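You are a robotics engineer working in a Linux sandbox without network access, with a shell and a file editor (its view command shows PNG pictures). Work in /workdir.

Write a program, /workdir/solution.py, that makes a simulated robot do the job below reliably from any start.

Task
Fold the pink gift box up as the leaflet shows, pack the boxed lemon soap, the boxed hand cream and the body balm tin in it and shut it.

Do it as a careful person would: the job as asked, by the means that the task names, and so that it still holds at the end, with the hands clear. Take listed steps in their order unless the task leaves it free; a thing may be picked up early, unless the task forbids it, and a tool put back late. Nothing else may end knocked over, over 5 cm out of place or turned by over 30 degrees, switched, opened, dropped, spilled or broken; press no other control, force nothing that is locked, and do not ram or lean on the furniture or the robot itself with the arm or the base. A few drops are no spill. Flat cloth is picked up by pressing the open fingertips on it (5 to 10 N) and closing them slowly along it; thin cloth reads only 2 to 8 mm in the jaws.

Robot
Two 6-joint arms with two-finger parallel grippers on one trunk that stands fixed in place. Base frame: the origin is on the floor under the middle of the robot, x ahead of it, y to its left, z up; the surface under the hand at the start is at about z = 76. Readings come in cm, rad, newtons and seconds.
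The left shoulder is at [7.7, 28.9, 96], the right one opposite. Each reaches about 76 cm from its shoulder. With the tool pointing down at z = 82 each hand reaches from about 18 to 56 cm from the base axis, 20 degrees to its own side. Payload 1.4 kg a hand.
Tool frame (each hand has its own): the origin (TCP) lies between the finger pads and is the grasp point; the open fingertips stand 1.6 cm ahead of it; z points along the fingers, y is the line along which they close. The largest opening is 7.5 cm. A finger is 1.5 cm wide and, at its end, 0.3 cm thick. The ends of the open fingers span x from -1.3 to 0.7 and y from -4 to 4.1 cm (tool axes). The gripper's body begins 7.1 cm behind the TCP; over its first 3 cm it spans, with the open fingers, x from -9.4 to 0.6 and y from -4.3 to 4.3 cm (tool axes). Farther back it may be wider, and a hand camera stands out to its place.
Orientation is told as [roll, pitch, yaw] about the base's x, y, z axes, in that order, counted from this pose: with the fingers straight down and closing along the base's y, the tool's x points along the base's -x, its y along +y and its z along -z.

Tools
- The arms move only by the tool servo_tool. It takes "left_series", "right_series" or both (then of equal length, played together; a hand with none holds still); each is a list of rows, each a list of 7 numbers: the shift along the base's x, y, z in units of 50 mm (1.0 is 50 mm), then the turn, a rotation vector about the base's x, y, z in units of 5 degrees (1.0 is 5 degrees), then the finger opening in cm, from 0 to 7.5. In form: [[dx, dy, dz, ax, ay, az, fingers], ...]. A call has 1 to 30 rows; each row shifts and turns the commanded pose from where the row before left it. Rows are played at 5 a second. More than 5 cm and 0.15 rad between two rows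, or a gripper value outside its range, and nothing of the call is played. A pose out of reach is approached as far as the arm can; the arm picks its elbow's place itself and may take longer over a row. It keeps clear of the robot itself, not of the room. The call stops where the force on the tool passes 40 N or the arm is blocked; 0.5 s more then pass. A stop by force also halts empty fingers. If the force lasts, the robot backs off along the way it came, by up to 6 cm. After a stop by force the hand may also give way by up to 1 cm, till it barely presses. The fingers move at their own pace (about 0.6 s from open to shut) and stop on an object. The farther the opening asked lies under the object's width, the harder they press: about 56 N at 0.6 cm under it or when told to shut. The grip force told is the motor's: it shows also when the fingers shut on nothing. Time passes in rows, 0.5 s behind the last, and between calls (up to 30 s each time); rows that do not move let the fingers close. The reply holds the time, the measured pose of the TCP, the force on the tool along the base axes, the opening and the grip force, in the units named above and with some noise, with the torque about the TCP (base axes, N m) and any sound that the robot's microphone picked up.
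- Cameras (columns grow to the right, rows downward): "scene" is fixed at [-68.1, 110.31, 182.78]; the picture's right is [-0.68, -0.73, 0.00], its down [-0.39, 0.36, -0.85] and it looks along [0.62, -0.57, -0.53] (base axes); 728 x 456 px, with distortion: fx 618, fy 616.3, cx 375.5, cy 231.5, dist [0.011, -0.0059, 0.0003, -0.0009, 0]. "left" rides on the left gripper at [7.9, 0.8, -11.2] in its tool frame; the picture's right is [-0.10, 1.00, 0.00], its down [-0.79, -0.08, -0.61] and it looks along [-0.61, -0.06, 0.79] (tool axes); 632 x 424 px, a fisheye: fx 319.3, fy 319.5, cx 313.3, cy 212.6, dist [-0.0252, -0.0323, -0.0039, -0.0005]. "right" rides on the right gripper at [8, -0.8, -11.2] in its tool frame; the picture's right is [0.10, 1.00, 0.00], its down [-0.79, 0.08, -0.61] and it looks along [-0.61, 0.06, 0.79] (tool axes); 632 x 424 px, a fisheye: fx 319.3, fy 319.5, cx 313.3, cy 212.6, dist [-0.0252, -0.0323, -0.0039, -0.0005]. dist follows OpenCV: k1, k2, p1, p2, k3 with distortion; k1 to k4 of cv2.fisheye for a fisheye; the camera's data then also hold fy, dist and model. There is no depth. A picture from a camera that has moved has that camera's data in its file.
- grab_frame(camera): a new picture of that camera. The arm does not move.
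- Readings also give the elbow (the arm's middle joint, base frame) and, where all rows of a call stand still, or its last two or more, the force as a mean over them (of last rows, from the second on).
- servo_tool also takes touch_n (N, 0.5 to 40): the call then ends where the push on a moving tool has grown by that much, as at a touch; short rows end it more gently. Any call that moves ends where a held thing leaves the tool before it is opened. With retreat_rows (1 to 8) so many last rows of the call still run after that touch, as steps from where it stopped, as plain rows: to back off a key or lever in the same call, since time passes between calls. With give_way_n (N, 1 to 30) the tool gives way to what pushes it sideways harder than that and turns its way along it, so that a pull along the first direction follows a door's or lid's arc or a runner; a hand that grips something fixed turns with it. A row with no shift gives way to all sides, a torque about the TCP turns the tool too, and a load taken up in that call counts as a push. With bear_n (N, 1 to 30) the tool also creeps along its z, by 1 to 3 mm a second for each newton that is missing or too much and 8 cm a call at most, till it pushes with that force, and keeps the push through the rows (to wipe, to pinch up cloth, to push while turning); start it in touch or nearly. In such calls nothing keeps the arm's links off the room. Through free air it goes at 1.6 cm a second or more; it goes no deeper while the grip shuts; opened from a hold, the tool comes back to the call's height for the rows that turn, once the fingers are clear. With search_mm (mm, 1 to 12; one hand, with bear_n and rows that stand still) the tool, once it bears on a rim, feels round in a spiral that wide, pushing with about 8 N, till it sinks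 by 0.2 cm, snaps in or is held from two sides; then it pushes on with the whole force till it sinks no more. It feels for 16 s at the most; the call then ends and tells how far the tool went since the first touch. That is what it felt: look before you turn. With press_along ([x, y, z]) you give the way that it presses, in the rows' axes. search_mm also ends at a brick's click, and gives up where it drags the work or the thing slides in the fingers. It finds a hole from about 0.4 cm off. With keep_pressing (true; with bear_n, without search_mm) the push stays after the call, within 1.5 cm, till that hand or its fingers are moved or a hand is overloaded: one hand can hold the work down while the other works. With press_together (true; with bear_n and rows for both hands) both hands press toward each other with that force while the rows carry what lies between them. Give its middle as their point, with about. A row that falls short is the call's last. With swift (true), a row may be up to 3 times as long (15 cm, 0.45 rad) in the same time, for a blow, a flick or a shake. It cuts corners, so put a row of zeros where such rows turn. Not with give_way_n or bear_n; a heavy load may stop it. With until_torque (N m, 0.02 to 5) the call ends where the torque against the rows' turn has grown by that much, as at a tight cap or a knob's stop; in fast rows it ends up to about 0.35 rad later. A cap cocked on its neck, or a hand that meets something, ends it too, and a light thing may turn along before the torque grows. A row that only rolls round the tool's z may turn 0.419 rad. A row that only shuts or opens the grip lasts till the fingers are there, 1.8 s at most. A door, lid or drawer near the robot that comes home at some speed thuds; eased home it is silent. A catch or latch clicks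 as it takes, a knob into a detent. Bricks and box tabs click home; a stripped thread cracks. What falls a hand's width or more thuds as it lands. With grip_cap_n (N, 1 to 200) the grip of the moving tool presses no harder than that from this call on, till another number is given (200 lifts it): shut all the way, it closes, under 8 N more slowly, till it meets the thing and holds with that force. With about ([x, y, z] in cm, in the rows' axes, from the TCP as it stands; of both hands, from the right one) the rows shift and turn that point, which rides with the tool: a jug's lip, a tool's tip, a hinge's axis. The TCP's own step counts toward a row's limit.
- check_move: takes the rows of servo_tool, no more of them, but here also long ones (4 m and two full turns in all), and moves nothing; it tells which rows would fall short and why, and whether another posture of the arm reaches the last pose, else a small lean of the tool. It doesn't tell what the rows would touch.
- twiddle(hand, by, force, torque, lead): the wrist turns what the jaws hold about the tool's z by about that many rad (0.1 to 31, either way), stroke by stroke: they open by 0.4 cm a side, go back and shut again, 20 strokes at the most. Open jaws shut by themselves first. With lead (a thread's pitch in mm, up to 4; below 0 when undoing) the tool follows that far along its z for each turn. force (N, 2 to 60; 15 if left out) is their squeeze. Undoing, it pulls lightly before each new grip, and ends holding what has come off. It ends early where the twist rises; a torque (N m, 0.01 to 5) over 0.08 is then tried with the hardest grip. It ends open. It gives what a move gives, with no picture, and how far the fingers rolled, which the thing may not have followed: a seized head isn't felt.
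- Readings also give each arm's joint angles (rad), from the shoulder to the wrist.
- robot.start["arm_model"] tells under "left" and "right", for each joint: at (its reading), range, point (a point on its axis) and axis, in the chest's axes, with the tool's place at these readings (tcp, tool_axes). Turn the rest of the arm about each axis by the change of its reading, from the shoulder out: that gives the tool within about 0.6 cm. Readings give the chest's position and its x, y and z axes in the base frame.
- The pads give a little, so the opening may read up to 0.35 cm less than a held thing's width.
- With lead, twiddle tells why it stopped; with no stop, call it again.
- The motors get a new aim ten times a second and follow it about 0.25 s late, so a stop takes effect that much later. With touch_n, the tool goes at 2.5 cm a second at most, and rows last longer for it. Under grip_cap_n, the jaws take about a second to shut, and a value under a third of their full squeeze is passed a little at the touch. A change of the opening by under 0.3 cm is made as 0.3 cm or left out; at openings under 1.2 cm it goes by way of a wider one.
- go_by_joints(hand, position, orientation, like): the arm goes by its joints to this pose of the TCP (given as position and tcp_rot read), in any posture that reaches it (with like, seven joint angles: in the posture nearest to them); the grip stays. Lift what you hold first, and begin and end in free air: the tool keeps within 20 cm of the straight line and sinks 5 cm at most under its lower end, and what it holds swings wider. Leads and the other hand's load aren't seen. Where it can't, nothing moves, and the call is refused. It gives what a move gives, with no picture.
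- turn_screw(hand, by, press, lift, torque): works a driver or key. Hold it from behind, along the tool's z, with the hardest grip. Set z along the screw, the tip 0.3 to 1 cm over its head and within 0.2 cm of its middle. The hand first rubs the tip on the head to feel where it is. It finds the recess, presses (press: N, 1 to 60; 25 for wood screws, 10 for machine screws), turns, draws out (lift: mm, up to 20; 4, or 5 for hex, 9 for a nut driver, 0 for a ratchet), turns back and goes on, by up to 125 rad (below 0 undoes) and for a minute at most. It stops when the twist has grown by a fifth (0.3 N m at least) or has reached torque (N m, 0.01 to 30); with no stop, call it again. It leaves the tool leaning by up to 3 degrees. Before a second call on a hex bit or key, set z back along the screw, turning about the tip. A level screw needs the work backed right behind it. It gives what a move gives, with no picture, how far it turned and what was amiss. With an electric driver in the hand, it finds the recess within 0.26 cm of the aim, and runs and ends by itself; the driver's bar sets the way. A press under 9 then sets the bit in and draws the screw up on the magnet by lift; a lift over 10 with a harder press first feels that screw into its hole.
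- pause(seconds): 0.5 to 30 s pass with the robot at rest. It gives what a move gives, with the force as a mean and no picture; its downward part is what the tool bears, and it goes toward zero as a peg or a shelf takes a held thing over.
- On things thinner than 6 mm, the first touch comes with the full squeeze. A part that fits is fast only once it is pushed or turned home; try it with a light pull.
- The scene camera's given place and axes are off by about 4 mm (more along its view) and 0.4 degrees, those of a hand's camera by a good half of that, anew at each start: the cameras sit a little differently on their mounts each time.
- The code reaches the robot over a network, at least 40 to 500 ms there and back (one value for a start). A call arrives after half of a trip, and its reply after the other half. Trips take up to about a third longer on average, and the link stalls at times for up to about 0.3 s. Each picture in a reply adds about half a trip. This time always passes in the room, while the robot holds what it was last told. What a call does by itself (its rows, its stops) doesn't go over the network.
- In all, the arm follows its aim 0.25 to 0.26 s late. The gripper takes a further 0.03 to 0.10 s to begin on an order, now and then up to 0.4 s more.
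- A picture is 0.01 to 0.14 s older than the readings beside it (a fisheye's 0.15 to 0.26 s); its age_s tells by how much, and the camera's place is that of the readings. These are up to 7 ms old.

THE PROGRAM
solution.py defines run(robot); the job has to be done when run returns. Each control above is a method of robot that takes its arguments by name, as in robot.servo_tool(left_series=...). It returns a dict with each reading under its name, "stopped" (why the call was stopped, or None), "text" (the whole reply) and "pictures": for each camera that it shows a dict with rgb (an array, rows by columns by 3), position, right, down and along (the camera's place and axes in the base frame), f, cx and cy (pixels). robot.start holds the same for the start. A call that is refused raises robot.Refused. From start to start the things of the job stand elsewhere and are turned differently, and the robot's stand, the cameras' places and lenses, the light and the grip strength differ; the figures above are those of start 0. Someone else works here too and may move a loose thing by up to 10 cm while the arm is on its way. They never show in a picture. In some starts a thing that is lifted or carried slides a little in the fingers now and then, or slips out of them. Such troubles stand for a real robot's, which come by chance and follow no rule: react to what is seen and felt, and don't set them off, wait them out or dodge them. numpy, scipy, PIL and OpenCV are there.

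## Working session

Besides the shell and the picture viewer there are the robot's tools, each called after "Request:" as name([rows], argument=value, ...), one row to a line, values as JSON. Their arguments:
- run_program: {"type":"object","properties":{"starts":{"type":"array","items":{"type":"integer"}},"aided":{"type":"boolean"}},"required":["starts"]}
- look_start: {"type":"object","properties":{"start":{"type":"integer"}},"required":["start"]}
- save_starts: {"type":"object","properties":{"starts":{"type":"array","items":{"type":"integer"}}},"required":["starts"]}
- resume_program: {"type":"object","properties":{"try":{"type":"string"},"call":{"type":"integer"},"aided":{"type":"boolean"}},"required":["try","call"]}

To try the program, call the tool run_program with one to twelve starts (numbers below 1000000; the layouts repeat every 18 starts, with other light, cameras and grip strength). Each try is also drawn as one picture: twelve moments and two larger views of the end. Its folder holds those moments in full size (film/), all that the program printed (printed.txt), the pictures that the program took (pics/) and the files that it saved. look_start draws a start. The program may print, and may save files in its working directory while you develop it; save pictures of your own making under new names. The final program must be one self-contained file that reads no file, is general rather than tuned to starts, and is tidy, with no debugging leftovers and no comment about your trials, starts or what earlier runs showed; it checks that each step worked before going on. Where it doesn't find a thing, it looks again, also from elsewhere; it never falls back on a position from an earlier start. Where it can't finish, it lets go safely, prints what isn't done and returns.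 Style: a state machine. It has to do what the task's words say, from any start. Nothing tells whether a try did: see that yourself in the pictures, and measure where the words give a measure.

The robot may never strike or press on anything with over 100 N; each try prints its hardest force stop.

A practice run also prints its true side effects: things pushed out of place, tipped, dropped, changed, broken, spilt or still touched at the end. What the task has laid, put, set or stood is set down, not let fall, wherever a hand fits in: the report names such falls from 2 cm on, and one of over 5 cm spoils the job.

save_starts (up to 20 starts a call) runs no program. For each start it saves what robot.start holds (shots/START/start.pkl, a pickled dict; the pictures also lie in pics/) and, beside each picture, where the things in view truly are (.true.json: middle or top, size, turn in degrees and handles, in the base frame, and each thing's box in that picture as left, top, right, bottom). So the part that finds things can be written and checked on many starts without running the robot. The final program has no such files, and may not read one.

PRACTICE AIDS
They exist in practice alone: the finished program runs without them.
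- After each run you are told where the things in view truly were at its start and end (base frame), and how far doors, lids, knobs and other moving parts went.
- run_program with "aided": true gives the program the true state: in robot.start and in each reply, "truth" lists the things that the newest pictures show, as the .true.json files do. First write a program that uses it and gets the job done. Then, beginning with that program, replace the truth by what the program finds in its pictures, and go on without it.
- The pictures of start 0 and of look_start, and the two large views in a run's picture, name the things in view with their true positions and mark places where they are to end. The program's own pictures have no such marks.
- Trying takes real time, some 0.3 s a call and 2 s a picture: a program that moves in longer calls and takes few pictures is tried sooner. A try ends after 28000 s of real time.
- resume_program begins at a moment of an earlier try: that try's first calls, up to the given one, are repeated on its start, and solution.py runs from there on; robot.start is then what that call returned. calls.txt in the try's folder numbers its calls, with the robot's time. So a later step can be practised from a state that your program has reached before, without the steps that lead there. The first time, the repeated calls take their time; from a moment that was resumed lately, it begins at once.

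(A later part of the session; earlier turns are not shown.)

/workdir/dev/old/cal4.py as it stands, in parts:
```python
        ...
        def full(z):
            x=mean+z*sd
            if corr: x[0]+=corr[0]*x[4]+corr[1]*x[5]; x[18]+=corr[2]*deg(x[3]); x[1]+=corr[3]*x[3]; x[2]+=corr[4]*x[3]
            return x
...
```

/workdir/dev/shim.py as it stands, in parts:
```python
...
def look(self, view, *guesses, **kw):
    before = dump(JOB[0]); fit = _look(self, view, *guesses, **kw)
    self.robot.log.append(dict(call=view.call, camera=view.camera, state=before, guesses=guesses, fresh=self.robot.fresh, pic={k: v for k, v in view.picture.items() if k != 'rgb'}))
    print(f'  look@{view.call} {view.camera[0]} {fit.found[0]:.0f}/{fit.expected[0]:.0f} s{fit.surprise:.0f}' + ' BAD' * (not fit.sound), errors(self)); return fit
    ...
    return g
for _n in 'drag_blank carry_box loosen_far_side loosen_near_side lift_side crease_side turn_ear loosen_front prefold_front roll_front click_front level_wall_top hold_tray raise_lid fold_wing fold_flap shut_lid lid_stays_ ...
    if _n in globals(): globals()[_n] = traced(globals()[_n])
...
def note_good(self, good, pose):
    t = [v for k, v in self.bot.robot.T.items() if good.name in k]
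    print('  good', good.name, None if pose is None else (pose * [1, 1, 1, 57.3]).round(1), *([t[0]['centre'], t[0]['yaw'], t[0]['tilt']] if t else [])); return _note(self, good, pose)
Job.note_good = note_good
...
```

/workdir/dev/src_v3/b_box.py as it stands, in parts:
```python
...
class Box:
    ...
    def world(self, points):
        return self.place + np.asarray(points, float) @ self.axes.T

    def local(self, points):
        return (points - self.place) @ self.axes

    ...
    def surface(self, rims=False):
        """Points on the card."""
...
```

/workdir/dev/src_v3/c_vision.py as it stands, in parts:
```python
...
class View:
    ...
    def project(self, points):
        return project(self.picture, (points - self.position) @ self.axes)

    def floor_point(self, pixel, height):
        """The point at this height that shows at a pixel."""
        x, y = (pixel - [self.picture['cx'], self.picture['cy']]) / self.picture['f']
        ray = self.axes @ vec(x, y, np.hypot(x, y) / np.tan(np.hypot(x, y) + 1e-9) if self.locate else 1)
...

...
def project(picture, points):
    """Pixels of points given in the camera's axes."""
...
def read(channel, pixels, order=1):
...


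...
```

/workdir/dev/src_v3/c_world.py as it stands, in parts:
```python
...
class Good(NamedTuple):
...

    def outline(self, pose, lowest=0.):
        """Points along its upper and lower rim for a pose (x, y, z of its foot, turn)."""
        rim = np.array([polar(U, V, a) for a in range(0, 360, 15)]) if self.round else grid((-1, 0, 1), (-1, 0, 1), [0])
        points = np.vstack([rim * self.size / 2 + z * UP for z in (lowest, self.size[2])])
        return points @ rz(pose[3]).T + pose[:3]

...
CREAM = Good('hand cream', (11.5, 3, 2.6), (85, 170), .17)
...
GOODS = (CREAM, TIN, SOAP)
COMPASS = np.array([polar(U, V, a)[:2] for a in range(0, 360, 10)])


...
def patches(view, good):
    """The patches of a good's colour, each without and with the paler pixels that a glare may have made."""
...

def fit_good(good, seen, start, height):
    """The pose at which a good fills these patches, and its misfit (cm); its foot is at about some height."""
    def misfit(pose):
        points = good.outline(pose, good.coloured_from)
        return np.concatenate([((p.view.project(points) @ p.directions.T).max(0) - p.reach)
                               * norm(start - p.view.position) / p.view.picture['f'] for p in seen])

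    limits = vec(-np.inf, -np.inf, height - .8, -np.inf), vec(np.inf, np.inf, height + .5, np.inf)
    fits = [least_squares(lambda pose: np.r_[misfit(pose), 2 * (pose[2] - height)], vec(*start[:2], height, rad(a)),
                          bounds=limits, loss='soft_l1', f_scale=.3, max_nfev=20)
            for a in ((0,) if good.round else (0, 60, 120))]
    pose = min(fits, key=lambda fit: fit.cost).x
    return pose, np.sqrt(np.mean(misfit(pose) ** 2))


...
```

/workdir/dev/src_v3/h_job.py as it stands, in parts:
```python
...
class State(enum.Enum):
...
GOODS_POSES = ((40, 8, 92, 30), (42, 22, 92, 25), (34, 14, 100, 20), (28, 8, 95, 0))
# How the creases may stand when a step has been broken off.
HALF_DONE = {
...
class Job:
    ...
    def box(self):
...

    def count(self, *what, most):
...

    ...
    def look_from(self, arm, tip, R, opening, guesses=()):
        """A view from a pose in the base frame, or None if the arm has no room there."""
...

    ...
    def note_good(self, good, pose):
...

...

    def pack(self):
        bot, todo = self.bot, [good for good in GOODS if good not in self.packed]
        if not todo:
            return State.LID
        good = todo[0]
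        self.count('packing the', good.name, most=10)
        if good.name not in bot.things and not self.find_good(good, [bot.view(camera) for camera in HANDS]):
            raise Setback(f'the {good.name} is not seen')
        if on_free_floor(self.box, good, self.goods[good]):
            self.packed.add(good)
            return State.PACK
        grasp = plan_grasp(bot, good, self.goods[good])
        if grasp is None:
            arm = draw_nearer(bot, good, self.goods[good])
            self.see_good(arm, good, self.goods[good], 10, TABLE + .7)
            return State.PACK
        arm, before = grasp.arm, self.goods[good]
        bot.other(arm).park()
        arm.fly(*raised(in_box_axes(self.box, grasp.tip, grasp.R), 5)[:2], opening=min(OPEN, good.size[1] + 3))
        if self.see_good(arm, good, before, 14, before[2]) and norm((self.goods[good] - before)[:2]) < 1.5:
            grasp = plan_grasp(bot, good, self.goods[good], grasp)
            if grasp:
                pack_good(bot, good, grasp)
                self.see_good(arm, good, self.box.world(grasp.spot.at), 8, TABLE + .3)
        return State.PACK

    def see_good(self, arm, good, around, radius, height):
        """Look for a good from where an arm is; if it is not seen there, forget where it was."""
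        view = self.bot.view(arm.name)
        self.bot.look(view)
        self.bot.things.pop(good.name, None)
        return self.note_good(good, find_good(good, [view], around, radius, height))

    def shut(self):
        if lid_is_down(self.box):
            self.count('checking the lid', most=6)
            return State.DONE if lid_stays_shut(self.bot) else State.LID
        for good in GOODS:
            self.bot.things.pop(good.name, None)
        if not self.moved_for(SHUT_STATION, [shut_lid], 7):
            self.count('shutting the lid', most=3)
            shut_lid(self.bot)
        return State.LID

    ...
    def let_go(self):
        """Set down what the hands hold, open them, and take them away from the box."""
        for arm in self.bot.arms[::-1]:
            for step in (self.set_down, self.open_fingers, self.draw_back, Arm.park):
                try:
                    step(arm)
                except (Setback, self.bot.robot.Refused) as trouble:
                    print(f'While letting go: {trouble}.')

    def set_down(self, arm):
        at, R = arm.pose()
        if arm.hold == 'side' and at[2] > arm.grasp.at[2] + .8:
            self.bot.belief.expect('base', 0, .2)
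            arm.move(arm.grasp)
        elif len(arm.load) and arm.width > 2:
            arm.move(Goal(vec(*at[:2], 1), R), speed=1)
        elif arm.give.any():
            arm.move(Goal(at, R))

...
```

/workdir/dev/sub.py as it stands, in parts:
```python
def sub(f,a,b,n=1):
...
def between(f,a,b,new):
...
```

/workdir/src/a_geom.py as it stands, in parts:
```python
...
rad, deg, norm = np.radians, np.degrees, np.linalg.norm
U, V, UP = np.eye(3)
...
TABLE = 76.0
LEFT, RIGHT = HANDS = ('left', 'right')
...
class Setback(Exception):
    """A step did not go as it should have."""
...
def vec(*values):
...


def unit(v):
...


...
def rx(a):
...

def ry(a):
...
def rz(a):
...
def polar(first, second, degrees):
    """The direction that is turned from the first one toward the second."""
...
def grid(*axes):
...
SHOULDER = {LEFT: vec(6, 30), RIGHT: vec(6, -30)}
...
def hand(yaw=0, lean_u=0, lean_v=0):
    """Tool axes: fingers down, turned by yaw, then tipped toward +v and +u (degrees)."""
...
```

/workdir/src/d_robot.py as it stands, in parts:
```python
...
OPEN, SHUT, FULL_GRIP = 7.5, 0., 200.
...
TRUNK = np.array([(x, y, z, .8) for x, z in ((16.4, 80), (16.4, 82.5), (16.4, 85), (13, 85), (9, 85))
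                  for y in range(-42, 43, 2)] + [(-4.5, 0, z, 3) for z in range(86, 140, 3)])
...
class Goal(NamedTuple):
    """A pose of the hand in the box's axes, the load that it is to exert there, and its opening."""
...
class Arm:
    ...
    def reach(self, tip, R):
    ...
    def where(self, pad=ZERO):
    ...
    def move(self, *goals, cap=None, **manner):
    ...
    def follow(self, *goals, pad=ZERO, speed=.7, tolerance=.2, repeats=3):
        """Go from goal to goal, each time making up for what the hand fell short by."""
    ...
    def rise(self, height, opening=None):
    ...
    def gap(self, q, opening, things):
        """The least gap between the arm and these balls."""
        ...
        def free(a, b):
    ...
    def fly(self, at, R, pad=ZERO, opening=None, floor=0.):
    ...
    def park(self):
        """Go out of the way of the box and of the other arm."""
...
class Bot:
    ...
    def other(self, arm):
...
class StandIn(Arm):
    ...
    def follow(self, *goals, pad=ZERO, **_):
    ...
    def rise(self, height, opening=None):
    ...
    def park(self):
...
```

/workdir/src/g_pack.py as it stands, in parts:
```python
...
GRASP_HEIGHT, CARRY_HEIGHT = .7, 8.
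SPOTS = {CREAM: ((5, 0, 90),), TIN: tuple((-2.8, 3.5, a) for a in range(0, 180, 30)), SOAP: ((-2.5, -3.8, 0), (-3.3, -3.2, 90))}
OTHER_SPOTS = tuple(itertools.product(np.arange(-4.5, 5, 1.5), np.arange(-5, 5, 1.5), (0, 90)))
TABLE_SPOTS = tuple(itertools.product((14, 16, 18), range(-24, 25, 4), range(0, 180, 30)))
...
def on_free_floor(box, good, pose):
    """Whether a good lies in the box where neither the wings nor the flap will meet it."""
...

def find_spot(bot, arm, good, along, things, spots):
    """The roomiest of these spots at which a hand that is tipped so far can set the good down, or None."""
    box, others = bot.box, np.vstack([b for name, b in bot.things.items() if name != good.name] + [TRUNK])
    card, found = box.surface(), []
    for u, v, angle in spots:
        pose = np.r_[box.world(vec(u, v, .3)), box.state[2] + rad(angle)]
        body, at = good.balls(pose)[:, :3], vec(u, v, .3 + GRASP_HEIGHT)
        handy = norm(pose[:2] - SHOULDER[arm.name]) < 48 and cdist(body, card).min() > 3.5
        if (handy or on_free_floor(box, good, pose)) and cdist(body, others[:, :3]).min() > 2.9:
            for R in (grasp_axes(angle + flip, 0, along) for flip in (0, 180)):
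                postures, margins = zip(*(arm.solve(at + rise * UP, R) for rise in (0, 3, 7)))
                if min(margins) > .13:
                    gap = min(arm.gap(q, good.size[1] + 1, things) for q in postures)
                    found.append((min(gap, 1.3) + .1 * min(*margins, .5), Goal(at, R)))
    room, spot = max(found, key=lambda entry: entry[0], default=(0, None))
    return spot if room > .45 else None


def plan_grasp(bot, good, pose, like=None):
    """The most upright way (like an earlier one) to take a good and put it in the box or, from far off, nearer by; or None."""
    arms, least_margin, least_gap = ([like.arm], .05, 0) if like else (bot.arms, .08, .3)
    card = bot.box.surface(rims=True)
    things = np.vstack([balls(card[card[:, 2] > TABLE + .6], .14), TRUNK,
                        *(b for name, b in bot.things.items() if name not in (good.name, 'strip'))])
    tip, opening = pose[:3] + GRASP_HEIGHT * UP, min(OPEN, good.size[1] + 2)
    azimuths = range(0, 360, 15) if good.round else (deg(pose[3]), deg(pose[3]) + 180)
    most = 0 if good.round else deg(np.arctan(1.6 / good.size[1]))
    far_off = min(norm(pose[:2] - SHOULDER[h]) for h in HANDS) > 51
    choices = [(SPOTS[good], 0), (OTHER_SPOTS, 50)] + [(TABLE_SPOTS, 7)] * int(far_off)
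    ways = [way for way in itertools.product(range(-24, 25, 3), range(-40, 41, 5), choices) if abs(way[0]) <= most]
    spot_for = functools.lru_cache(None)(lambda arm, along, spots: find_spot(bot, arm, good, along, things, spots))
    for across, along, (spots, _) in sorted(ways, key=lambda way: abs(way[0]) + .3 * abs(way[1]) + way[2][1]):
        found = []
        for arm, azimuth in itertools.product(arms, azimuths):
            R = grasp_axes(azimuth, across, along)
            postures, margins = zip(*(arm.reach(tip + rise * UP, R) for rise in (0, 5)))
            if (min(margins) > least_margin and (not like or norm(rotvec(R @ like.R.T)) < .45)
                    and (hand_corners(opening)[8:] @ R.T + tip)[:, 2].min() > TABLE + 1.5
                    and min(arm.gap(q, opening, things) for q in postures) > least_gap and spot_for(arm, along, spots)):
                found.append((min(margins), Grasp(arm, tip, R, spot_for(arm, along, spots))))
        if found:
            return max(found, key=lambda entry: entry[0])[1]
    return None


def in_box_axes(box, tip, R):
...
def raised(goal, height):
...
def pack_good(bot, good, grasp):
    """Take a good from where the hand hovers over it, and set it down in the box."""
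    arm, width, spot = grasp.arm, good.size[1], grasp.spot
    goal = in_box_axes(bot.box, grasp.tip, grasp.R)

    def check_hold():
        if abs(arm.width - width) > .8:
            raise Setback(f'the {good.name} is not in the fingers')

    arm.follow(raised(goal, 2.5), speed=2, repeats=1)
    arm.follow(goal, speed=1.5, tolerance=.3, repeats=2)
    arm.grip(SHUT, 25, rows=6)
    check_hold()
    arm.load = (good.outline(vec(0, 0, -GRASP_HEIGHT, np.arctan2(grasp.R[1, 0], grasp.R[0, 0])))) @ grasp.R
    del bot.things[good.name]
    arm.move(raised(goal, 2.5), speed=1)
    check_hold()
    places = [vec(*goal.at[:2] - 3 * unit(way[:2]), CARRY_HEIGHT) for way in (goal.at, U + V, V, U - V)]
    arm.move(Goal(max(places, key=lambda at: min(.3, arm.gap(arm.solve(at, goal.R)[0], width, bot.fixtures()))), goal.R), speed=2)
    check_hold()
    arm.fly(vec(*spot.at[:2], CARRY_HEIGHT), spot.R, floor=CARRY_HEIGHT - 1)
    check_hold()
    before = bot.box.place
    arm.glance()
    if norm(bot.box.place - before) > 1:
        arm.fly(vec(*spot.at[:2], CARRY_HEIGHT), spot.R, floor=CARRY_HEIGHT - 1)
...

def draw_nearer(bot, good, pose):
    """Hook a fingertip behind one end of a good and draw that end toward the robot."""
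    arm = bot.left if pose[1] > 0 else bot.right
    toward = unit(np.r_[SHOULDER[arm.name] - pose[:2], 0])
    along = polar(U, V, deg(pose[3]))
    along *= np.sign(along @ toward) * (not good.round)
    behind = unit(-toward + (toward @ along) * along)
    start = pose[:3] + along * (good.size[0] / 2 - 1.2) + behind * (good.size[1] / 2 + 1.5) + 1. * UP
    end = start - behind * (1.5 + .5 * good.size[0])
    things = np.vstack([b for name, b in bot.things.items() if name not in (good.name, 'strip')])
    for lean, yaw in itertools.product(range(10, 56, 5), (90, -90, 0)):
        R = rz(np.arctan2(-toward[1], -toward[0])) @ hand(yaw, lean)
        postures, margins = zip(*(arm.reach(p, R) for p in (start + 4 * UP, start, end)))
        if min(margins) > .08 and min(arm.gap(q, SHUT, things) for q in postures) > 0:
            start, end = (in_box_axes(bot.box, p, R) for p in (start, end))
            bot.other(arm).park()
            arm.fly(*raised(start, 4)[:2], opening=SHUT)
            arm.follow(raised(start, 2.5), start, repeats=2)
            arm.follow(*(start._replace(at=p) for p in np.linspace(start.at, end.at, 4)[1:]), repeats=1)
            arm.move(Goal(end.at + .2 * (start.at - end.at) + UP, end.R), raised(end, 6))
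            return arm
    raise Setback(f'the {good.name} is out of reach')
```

```bash
cd /workdir/dev; export OMP_NUM_THREADS=1; cp -r ../src src_v4; cat > /tmp/p.py <<'E'
exec(open('/workdir/dev/sub.py').read())
between('c_world.py','    def outline(self, pose, lowest=0.):','CREAM = ','''    def placed(self, points, pose):
        """Its points for a pose: x, y and z of its foot as if it lay flat, its turn, and then any pitch and roll."""
        half = self.size[2] / 2 * UP
        return (points - half) @ attitude(pose).T + half + pose[:3]

    def outline(self, pose, lowest=0.):
        """Points along its upper and lower rim."""
        rim = CIRCLE if self.round else grid((-1, 0, 1), (-1, 0, 1), [0])
        return self.placed(np.vstack([rim * self.size / 2 + z * UP for z in (lowest, self.size[2])]), pose)

    def balls(self, pose):
        across = (np.linspace(-s / 2 + 1, s / 2 - 1, int(s / 1.2)) for s in self.size[:2])
        points = grid(*across, [self.size[2] - 1])
        return balls(self.placed(points[norm(points[:, :2], axis=1) < (1.8 if self.round else 9)], pose), 1.1)


def attitude(pose):
    return rz(pose[3]) @ ry(pose[4]) @ rx(pose[5]) if is_tipped(pose) else rz(pose[3])


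def is_tipped(pose):
    return len(pose) > 4


''')
sub('c_world.py','''COMPASS = np.array([polar(U, V, a)[:2] for a in range(0, 360, 10)])
''','''CIRCLE = np.array([polar(U, V, a) for a in range(0, 360, 10)])
COMPASS = CIRCLE[:, :2]
''')
between('c_world.py','def fit_good(',None,'''def misfits(pose, good, seen):
    """How far (cm) a good at some pose reaches beyond these patches, in each of their directions."""
    points = good.outline(pose, good.coloured_from)
    return np.concatenate([((p.view.project(points) @ p.directions.T).max(0) - p.reach)
                           * norm(pose[:3] - p.view.position) / p.view.picture['f'] for p in seen])


def best_fit(good, seen, starts, height, pull):
    """The pose that fills the patches best, with its foot within some heights, and its misfit."""
    limits = np.array([np.full(len(starts[0]), -np.inf), np.full(len(starts[0]), np.inf)])
    limits[:, 2] = height
    fits = [least_squares(lambda pose: np.r_[misfits(pose, good, seen), pull * (pose[2] - start[2])], start,
                          bounds=limits, loss='soft_l1', f_scale=.3, max_nfev=20) for start in starts]
    pose = min(fits, key=lambda fit: fit.cost).x
    return pose, np.sqrt(np.mean(misfits(pose, good, seen) ** 2))


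def fit_good(good, seen, start, height):
    """Fit a good that lies flat, with its foot at about some height."""
    starts = [vec(*start[:2], height, a) for a in rad([0] if good.round else [0, 60, 120])]
    return best_fit(good, seen, starts, (height - .8, height + .5), 2)


def fit_fallen(good, seen, start):
    """Fit a good that may lie anyhow; if it is about level, the pose is that of a flat one."""
    angles = rad(grid((0, 60, 120), (-35, 0, 35), (0, 70)))
    pose, misfit = best_fit(good, seen, [vec(*start[:2], TABLE + 1.5, *a) for a in angles], (TABLE - .4, TABLE + 6), 0)
    axes = attitude(pose)
    slope = abs(axes[2, 0]) if good is CREAM else norm(axes[2, :2])
    return (np.r_[pose[:3], np.arctan2(axes[1, 0], axes[0, 0])] if slope < .28 else pose), misfit


def find_good(good, views, around, radius, height=None):
    """The pose of a good near some place, or None; unless the height at which it lies is known, that takes two views."""
    def spot(patch):
        return patch.view.floor_point(patch.middle, (height or TABLE + 1) + .8 * good.size[2])

    def fit(seen, start):
        return fit_good(good, seen, start, height) if height else fit_fallen(good, seen, start)

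    seen = [patch for view in views for patch in patches(view, good) if norm(spot(patch)[:2] - around[:2]) < radius]
    fits = [(*fit([patch], spot(patch)), patch) for patch in seen]
    fits = [(pose, misfit, patch) for pose, misfit, patch in fits if misfit < .35]
    if not fits:
        return None
    best = min(fits, key=lambda fit: fit[1] + .01 * norm(fit[0][:2] - around[:2]) + .005 * norm(fit[0][:3] - fit[2].view.position))[0]
    same = {patch.view: patch for pose, _, patch in sorted(fits, key=lambda fit: -fit[1])
            if norm(pose[:2] - best[:2]) < (3 if height else 5) and patch.view.locate}
    if len(same) > 1:
        return fit(list(same.values()), best)[0]
    return best if height else None
''')
between('g_pack.py','def draw_nearer(',None,'''def stroke(bot, good, start, end, force=0.):
    """Take the shut fingertips of the hand that has room for it from one place to another (base frame), pressing down."""
    things = things_around(bot, good)
    for lean, yaw, arm in itertools.product(range(10, 56, 5), (90, -90, 0), bot.arms[::1 if start[1] > 0 else -1]):
        away = start[:2] - SHOULDER[arm.name]
        R = rz(np.arctan2(away[1], away[0])) @ hand(yaw, lean)
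        postures, margins = zip(*(arm.reach(p, R) for p in (start + 4 * UP, start, end)))
        if min(margins) > .08 and min(arm.gap(q, SHUT, things) for q in postures) > 0:
            start, end = (in_box_axes(bot.box, p, R) for p in (start, end))
            goals = [Goal(at, start.R, -force * UP) for at in np.linspace(start.at, end.at, 4)]
            bot.other(arm).park()
            arm.fly(*raised(start, 4)[:2], opening=SHUT)
            arm.follow(raised(start, 2.5), start, repeats=2)
            if force:
                arm.move(*goals, speed=.5)
            else:
                arm.follow(*goals[1:], repeats=1)
            arm.move(Goal(end.at + .2 * (start.at - end.at) + UP, end.R), raised(end, 7))
            return arm
    raise Setback(f'no hand gets at the {good.name}')


def draw_nearer(bot, good, pose):
    """Hook a fingertip behind one end of a good and draw that end toward the robot."""
    toward = unit(np.r_[SHOULDER[LEFT if pose[1] > 0 else RIGHT] - pose[:2], 0])
    along = polar(U, V, deg(pose[3]))
    along *= np.sign(along @ toward) * (not good.round)
    behind = unit(-toward + (toward @ along) * along)
    start = pose[:3] + along * (good.size[0] / 2 - 1.2) + behind * (good.size[1] / 2 + 1.5) + UP
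    return stroke(bot, good, start, start - behind * (1.5 + .5 * good.size[0]))


def slide_free(bot, good, pose):
    """Press on a good that leans, stands on edge or lies close to something, and draw it to where it can lie free."""
    axes, things, body = attitude(pose), things_around(bot, good), good.balls(pose)[:, :3]
    middle = pose[:3] + good.size[2] / 2 * UP
    downhill = unit(axes[:, 0 if good is CREAM else 2] * (U + V))
    travels = (5 * downhill, -5 * downhill) if is_tipped(pose) else 2.5 * CIRCLE
    travel = max(travels, key=lambda way: (cdist(body + way, things[:, :3]) - things[:, 3]).min())
    top = middle + (np.array(good.size) / 2 / (np.abs(axes[2]) + 1e-6)).min() * UP
    return stroke(bot, good, top, vec(*(top + travel)[:2], TABLE + good.size[2] + .3 if is_tipped(pose) else top[2]), 5)
''')
sub('g_pack.py','''    card = bot.box.surface(rims=True)
    things = np.vstack([balls(card[card[:, 2] > TABLE + .6], .14), TRUNK,
                        *(b for name, b in bot.things.items() if name not in (good.name, 'strip'))])
    tip, opening = pose[:3] + GRASP_HEIGHT * UP, min(OPEN, good.size[1] + 2)
''','''    things, tip, opening = things_around(bot, good), pose[:3] + GRASP_HEIGHT * UP, min(OPEN, good.size[1] + 2)
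''')
sub('g_pack.py','''    far_off = min(norm(pose[:2] - SHOULDER[h]) for h in HANDS) > 51
    choices = [(SPOTS[good], 0), (OTHER_SPOTS, 50)] + [(TABLE_SPOTS, 7)] * int(far_off)
''','''    choices = ([(SPOTS[good], 0)] + [(OTHER_SPOTS, 50)] * int(not on_free_floor(bot.box, good, pose))
               + [(TABLE_SPOTS, 7)] * int(distance_from_arms(pose) > 51))
''')
sub('g_pack.py','''def find_spot(''','''def at_own_spot(box, good, pose):
    return any(norm(box.local(pose[:3])[:2] - (u, v)) < 2 and (good.round or abs(np.sin(pose[3] - box.state[2] - rad(angle))) < .3)
               for u, v, angle in SPOTS[good])


def distance_from_arms(pose):
    return min(norm(pose[:2] - SHOULDER[h]) for h in HANDS)


def things_around(bot, good):
    card = bot.box.surface(rims=True)
    return np.vstack([balls(card[card[:, 2] > TABLE + .6], .14), TRUNK,
                      *(b for name, b in bot.things.items() if name not in (good.name, 'strip'))])


def find_spot(''')
sub('g_pack.py','''    arm.load = (good.outline(vec(0, 0, -GRASP_HEIGHT, np.arctan2(grasp.R[1, 0], grasp.R[0, 0])))) @ grasp.R
    del bot.things[good.name]
''','''    arm.load, arm.grasp = good.outline(vec(0, 0, -GRASP_HEIGHT, np.arctan2(grasp.R[1, 0], grasp.R[0, 0]))) @ grasp.R, goal
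''')
sub('g_pack.py','''    arm.follow(raised(goal, 2.5), speed=2, repeats=1)
    arm.follow(goal, speed=1.5, tolerance=.3, repeats=2)
''','''    del bot.things[good.name]
    arm.follow(raised(goal, 2.5), speed=2, repeats=1)
    arm.follow(goal, speed=1.5, tolerance=.3, repeats=2)
''')
between('h_job.py','    def pack(self):','    def shut(self):','''    def pack(self):
        bot, todo = self.bot, [good for good in GOODS if good not in self.packed]
        if not todo:
            return State.LID
        good = todo[0]
        self.count('packing the', good.name, most=12)
        if not (good.name in bot.things or self.study_good(good) or self.find_good(good, [bot.view(camera) for camera in HANDS])):
            raise Setback(f'the {good.name} is not seen')
        pose = self.goods[good]
        inside = not is_tipped(pose) and on_free_floor(self.box, good, pose)
        settled = inside and (at_own_spot(self.box, good, pose) or len(todo) == 1 or self.tries['packing the', good.name] > 6)
        grasp = None if settled or is_tipped(pose) else plan_grasp(bot, good, pose)
        if grasp:
            self.fetch(good, grasp)
        elif inside:
            self.packed.add(good)
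        elif distance_from_arms(pose) > 48 and not is_tipped(pose):
            self.see_good(draw_nearer(bot, good, pose), good, pose, 10, TABLE + .7)
        else:
            slide_free(bot, good, pose)
            del bot.things[good.name]
        return State.PACK

    def fetch(self, good, grasp):
        """Hover over a good and, if it is still there, take it to its spot."""
        bot, arm, before = self.bot, grasp.arm, self.goods[good]
        bot.other(arm).park()
        arm.fly(*raised(in_box_axes(self.box, grasp.tip, grasp.R), 5)[:2], opening=min(OPEN, good.size[1] + 3))
        if not self.see_good(arm, good, before, 14, before[2]) or norm((self.goods[good] - before)[:2]) > 1.5:
            bot.things.pop(good.name, None)
            return
        grasp = plan_grasp(bot, good, self.goods[good], grasp)
        if grasp:
            try:
                pack_good(bot, good, grasp)
            finally:
                self.goods[good] = self.box.world(arm.where())
            self.see_good(arm, good, self.goods[good], 8, TABLE + .3)

    def see_good(self, arm, good, around, radius, height):
        """Look for a good from where an arm is; if it is not seen there, forget where it was."""
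        view = self.bot.view(arm.name)
        self.bot.look(view)
        self.bot.things.pop(good.name, None)
        return self.note_good(good, find_good(good, [view], around, radius, height))

    def study_good(self, good):
        """Look from three sides at where a good was lost, since it may have fallen and may lie anyhow."""
        if good not in self.goods:
            return False
        place, views = vec(*self.goods[good][:2], TABLE + 2), []
        for arm in self.bot.arms[::1 if place[1] > 0 else -1]:
            for angles in STUDY_ANGLES:
                if len(views) < 3:
                    self.bot.other(arm).park()
                    view = self.look_from(arm, place - hand(*angles) @ vec(4, 0, 12), hand(*angles), SHUT)
                    views += [view] * bool(view)
        for view in views:
            view.place(self.bot.belief.state)
        return self.note_good(good, find_good(good, views, place, 13))

''')
sub('h_job.py','''# How the creases may stand''','''STUDY_ANGLES = ((-60, 20, 0), (0, 25, 0), (60, 20, 0), (0, 0, 0), (-60, 40, 0), (60, 40, 0), (0, 45, 0))
# How the creases may stand''')
sub('h_job.py','''            for step in (self.set_down, self.open_fingers''','''            for step in (self.put_back, self.set_down, self.open_fingers''')
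sub('h_job.py','''    def set_down(self, arm):
''','''    def put_back(self, arm):
        """Take a good that is still in the fingers back over the place from which it came."""
        if len(arm.load) and arm.width > 2 and norm((arm.where() - arm.grasp.at)[:2]) > 2:
            arm.rise(CARRY_HEIGHT)
            arm.fly(vec(*arm.grasp.at[:2], CARRY_HEIGHT), arm.grasp.R, floor=CARRY_HEIGHT - 1)

    def set_down(self, arm):
''')
sub('h_job.py','''            arm.move(Goal(vec(*at[:2], 1), R), speed=1)
''','''            arm.move(Goal(vec(*at[:2], arm.grasp.at[2]), R), speed=1)
''')
E
python3 /tmp/p.py; sed -i "s/(pose \* \[1, 1, 1, 57.3\]).round(1)/np.r_[pose[:3], deg(pose[3:])].round(1)/; s/pack_good draw_nearer'/pack_good draw_nearer slide_free'/" shim.py; cat mock_extra.py; cat brief.sh
```

```text
TR={}
def truth_of(n):
    T={}
    for g in glob.glob(f'/workdir/shots/{n}/pics/*.true.json'):
        for t in json.load(open(g))['things']: T[t['name']]=t
    return T
_init=M.__init__
def init(s,n):
    _init(s,n); T=truth_of(n); s.no=n
    for g in GOODS: t=[v for k,v in T.items() if g.name in k][0]; TR[g]=vec(*t['centre'][:2],77,rad(t['yaw']))
M.__init__=init
G['find_good']=lambda good,*a,**k: TR[good].copy()
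LEAF=json.load(open('/workdir/dev/leaflets.json')) if os.path.exists('/workdir/dev/leaflets.json') else {}
def leaf(views):
    p=LEAF.get(str(G['JOB'][0].bot.robot._r.no),(45.3,37.7,5)); pts=np.vstack([on_easel(grid(np.linspace(-21,21,22),np.linspace(0,30,16))),grid(np.linspace(-9.6,9.6,11),[-21],[0])])
    return balls(pts@rz(rad(p[2])).T+vec(*p[:2],TABLE),.8)
G['find_leaflet']=leaf
_pg=G['pack_good']
def pg(bot,good,grasp):
    print('  grasp',grasp.arm.name,'along,across',deg(np.arcsin(grasp.R[2,:2])).round(),grasp.spot.at); bot.robot._r.w=good.size[1]; _pg(bot,good,grasp); bot.robot._r.w=.2
    R=bot.box.axes@grasp.spot.R; TR[good]=np.r_[bot.box.world(grasp.spot.at-.7*UP),np.arctan2(R[1,0],R[0,0])]
G['pack_good']=pg
_dn=G['draw_nearer']
def dn(bot,good,pose):
    arm=_dn(bot,good,pose); toward=unit(vec(6,30*SIDE[arm.name],0)-pose[:3]*(U+V)); al=polar(U,V,deg(pose[3])); al*=np.sign(al@toward)
    TR[good]=pose+np.r_[2*toward,rad(35)*np.sign(np.cross(al,toward)[2])]; return arm
G['draw_nearer']=dn
Fit.shows = lambda s, n: True
_vi = View.__init__
def vi(s, camera, picture, *a):
    _vi(s, camera, picture, *a)
    if picture.get('mock'): s.pink[:] = 1
View.__init__ = vi
#!/bin/bash
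# one line per start: ops, plus troubles
for d in /workdir/runs/$(printf %03d $1)_start${2:-*}; do echo "== ${d##*/}"; grep -E "^> |^## RECOVER|Setback|Stopped|While|FORCE|UNSEEN|TEXT|^END|Error" $d/log.txt | grep -v "heard: click" | sed -E 's/^> ([a-z_]+).* (@[0-9]+) t[0-9]+$/\1\2/' | awk '/^[a-z_]+@/{printf "%s ",$0;next}{print "\n   " substr($0,1,170)}' | sed 's/loosen/lo/g;s/_side/S/g;s/turn_ear/ear/g;s/carry_box/carry/g;s/drag_blank/drag/g;s/_front/F/g;s/pack_good/pack/g;s/fold_//g;s/level_wall_top/level/;s/hold_tray/hold/g' | grep -v '^$'; done
```

```bash
cd /workdir; ls; ls dev; wc -l src/*.py
```

```text
__pycache__
dev
pics
runs
shots
solution.py
src
start0
tab.py
blob.py
blob_.py
brief.sh
build.sh
e36.py
e37.py
e38.py
e39.py
e40.py
e41.py
e42.py
e43.py
e44.py
fing.py
gaps.py
gaps2.py
geo.py
kin.py
kq.py
leaf.py
leaflets.json
lg
mk.sh
mock.py
mock2.py
mock_extra.py
mockall.sh
off.py
old
plan.py
pr.sh
shim.py
show.sh
src_old
src_v1
src_v2
src_v3
src_v4
sub.py
top.py
util.py
verb.py
why.py
   207 src/a_geom.py
   202 src/b_box.py
   268 src/c_vision.py
   146 src/c_world.py
   464 src/d_robot.py
   395 src/e_fold.py
   189 src/f_lid.py
   170 src/g_pack.py
   447 src/h_job.py
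  2488 total
```

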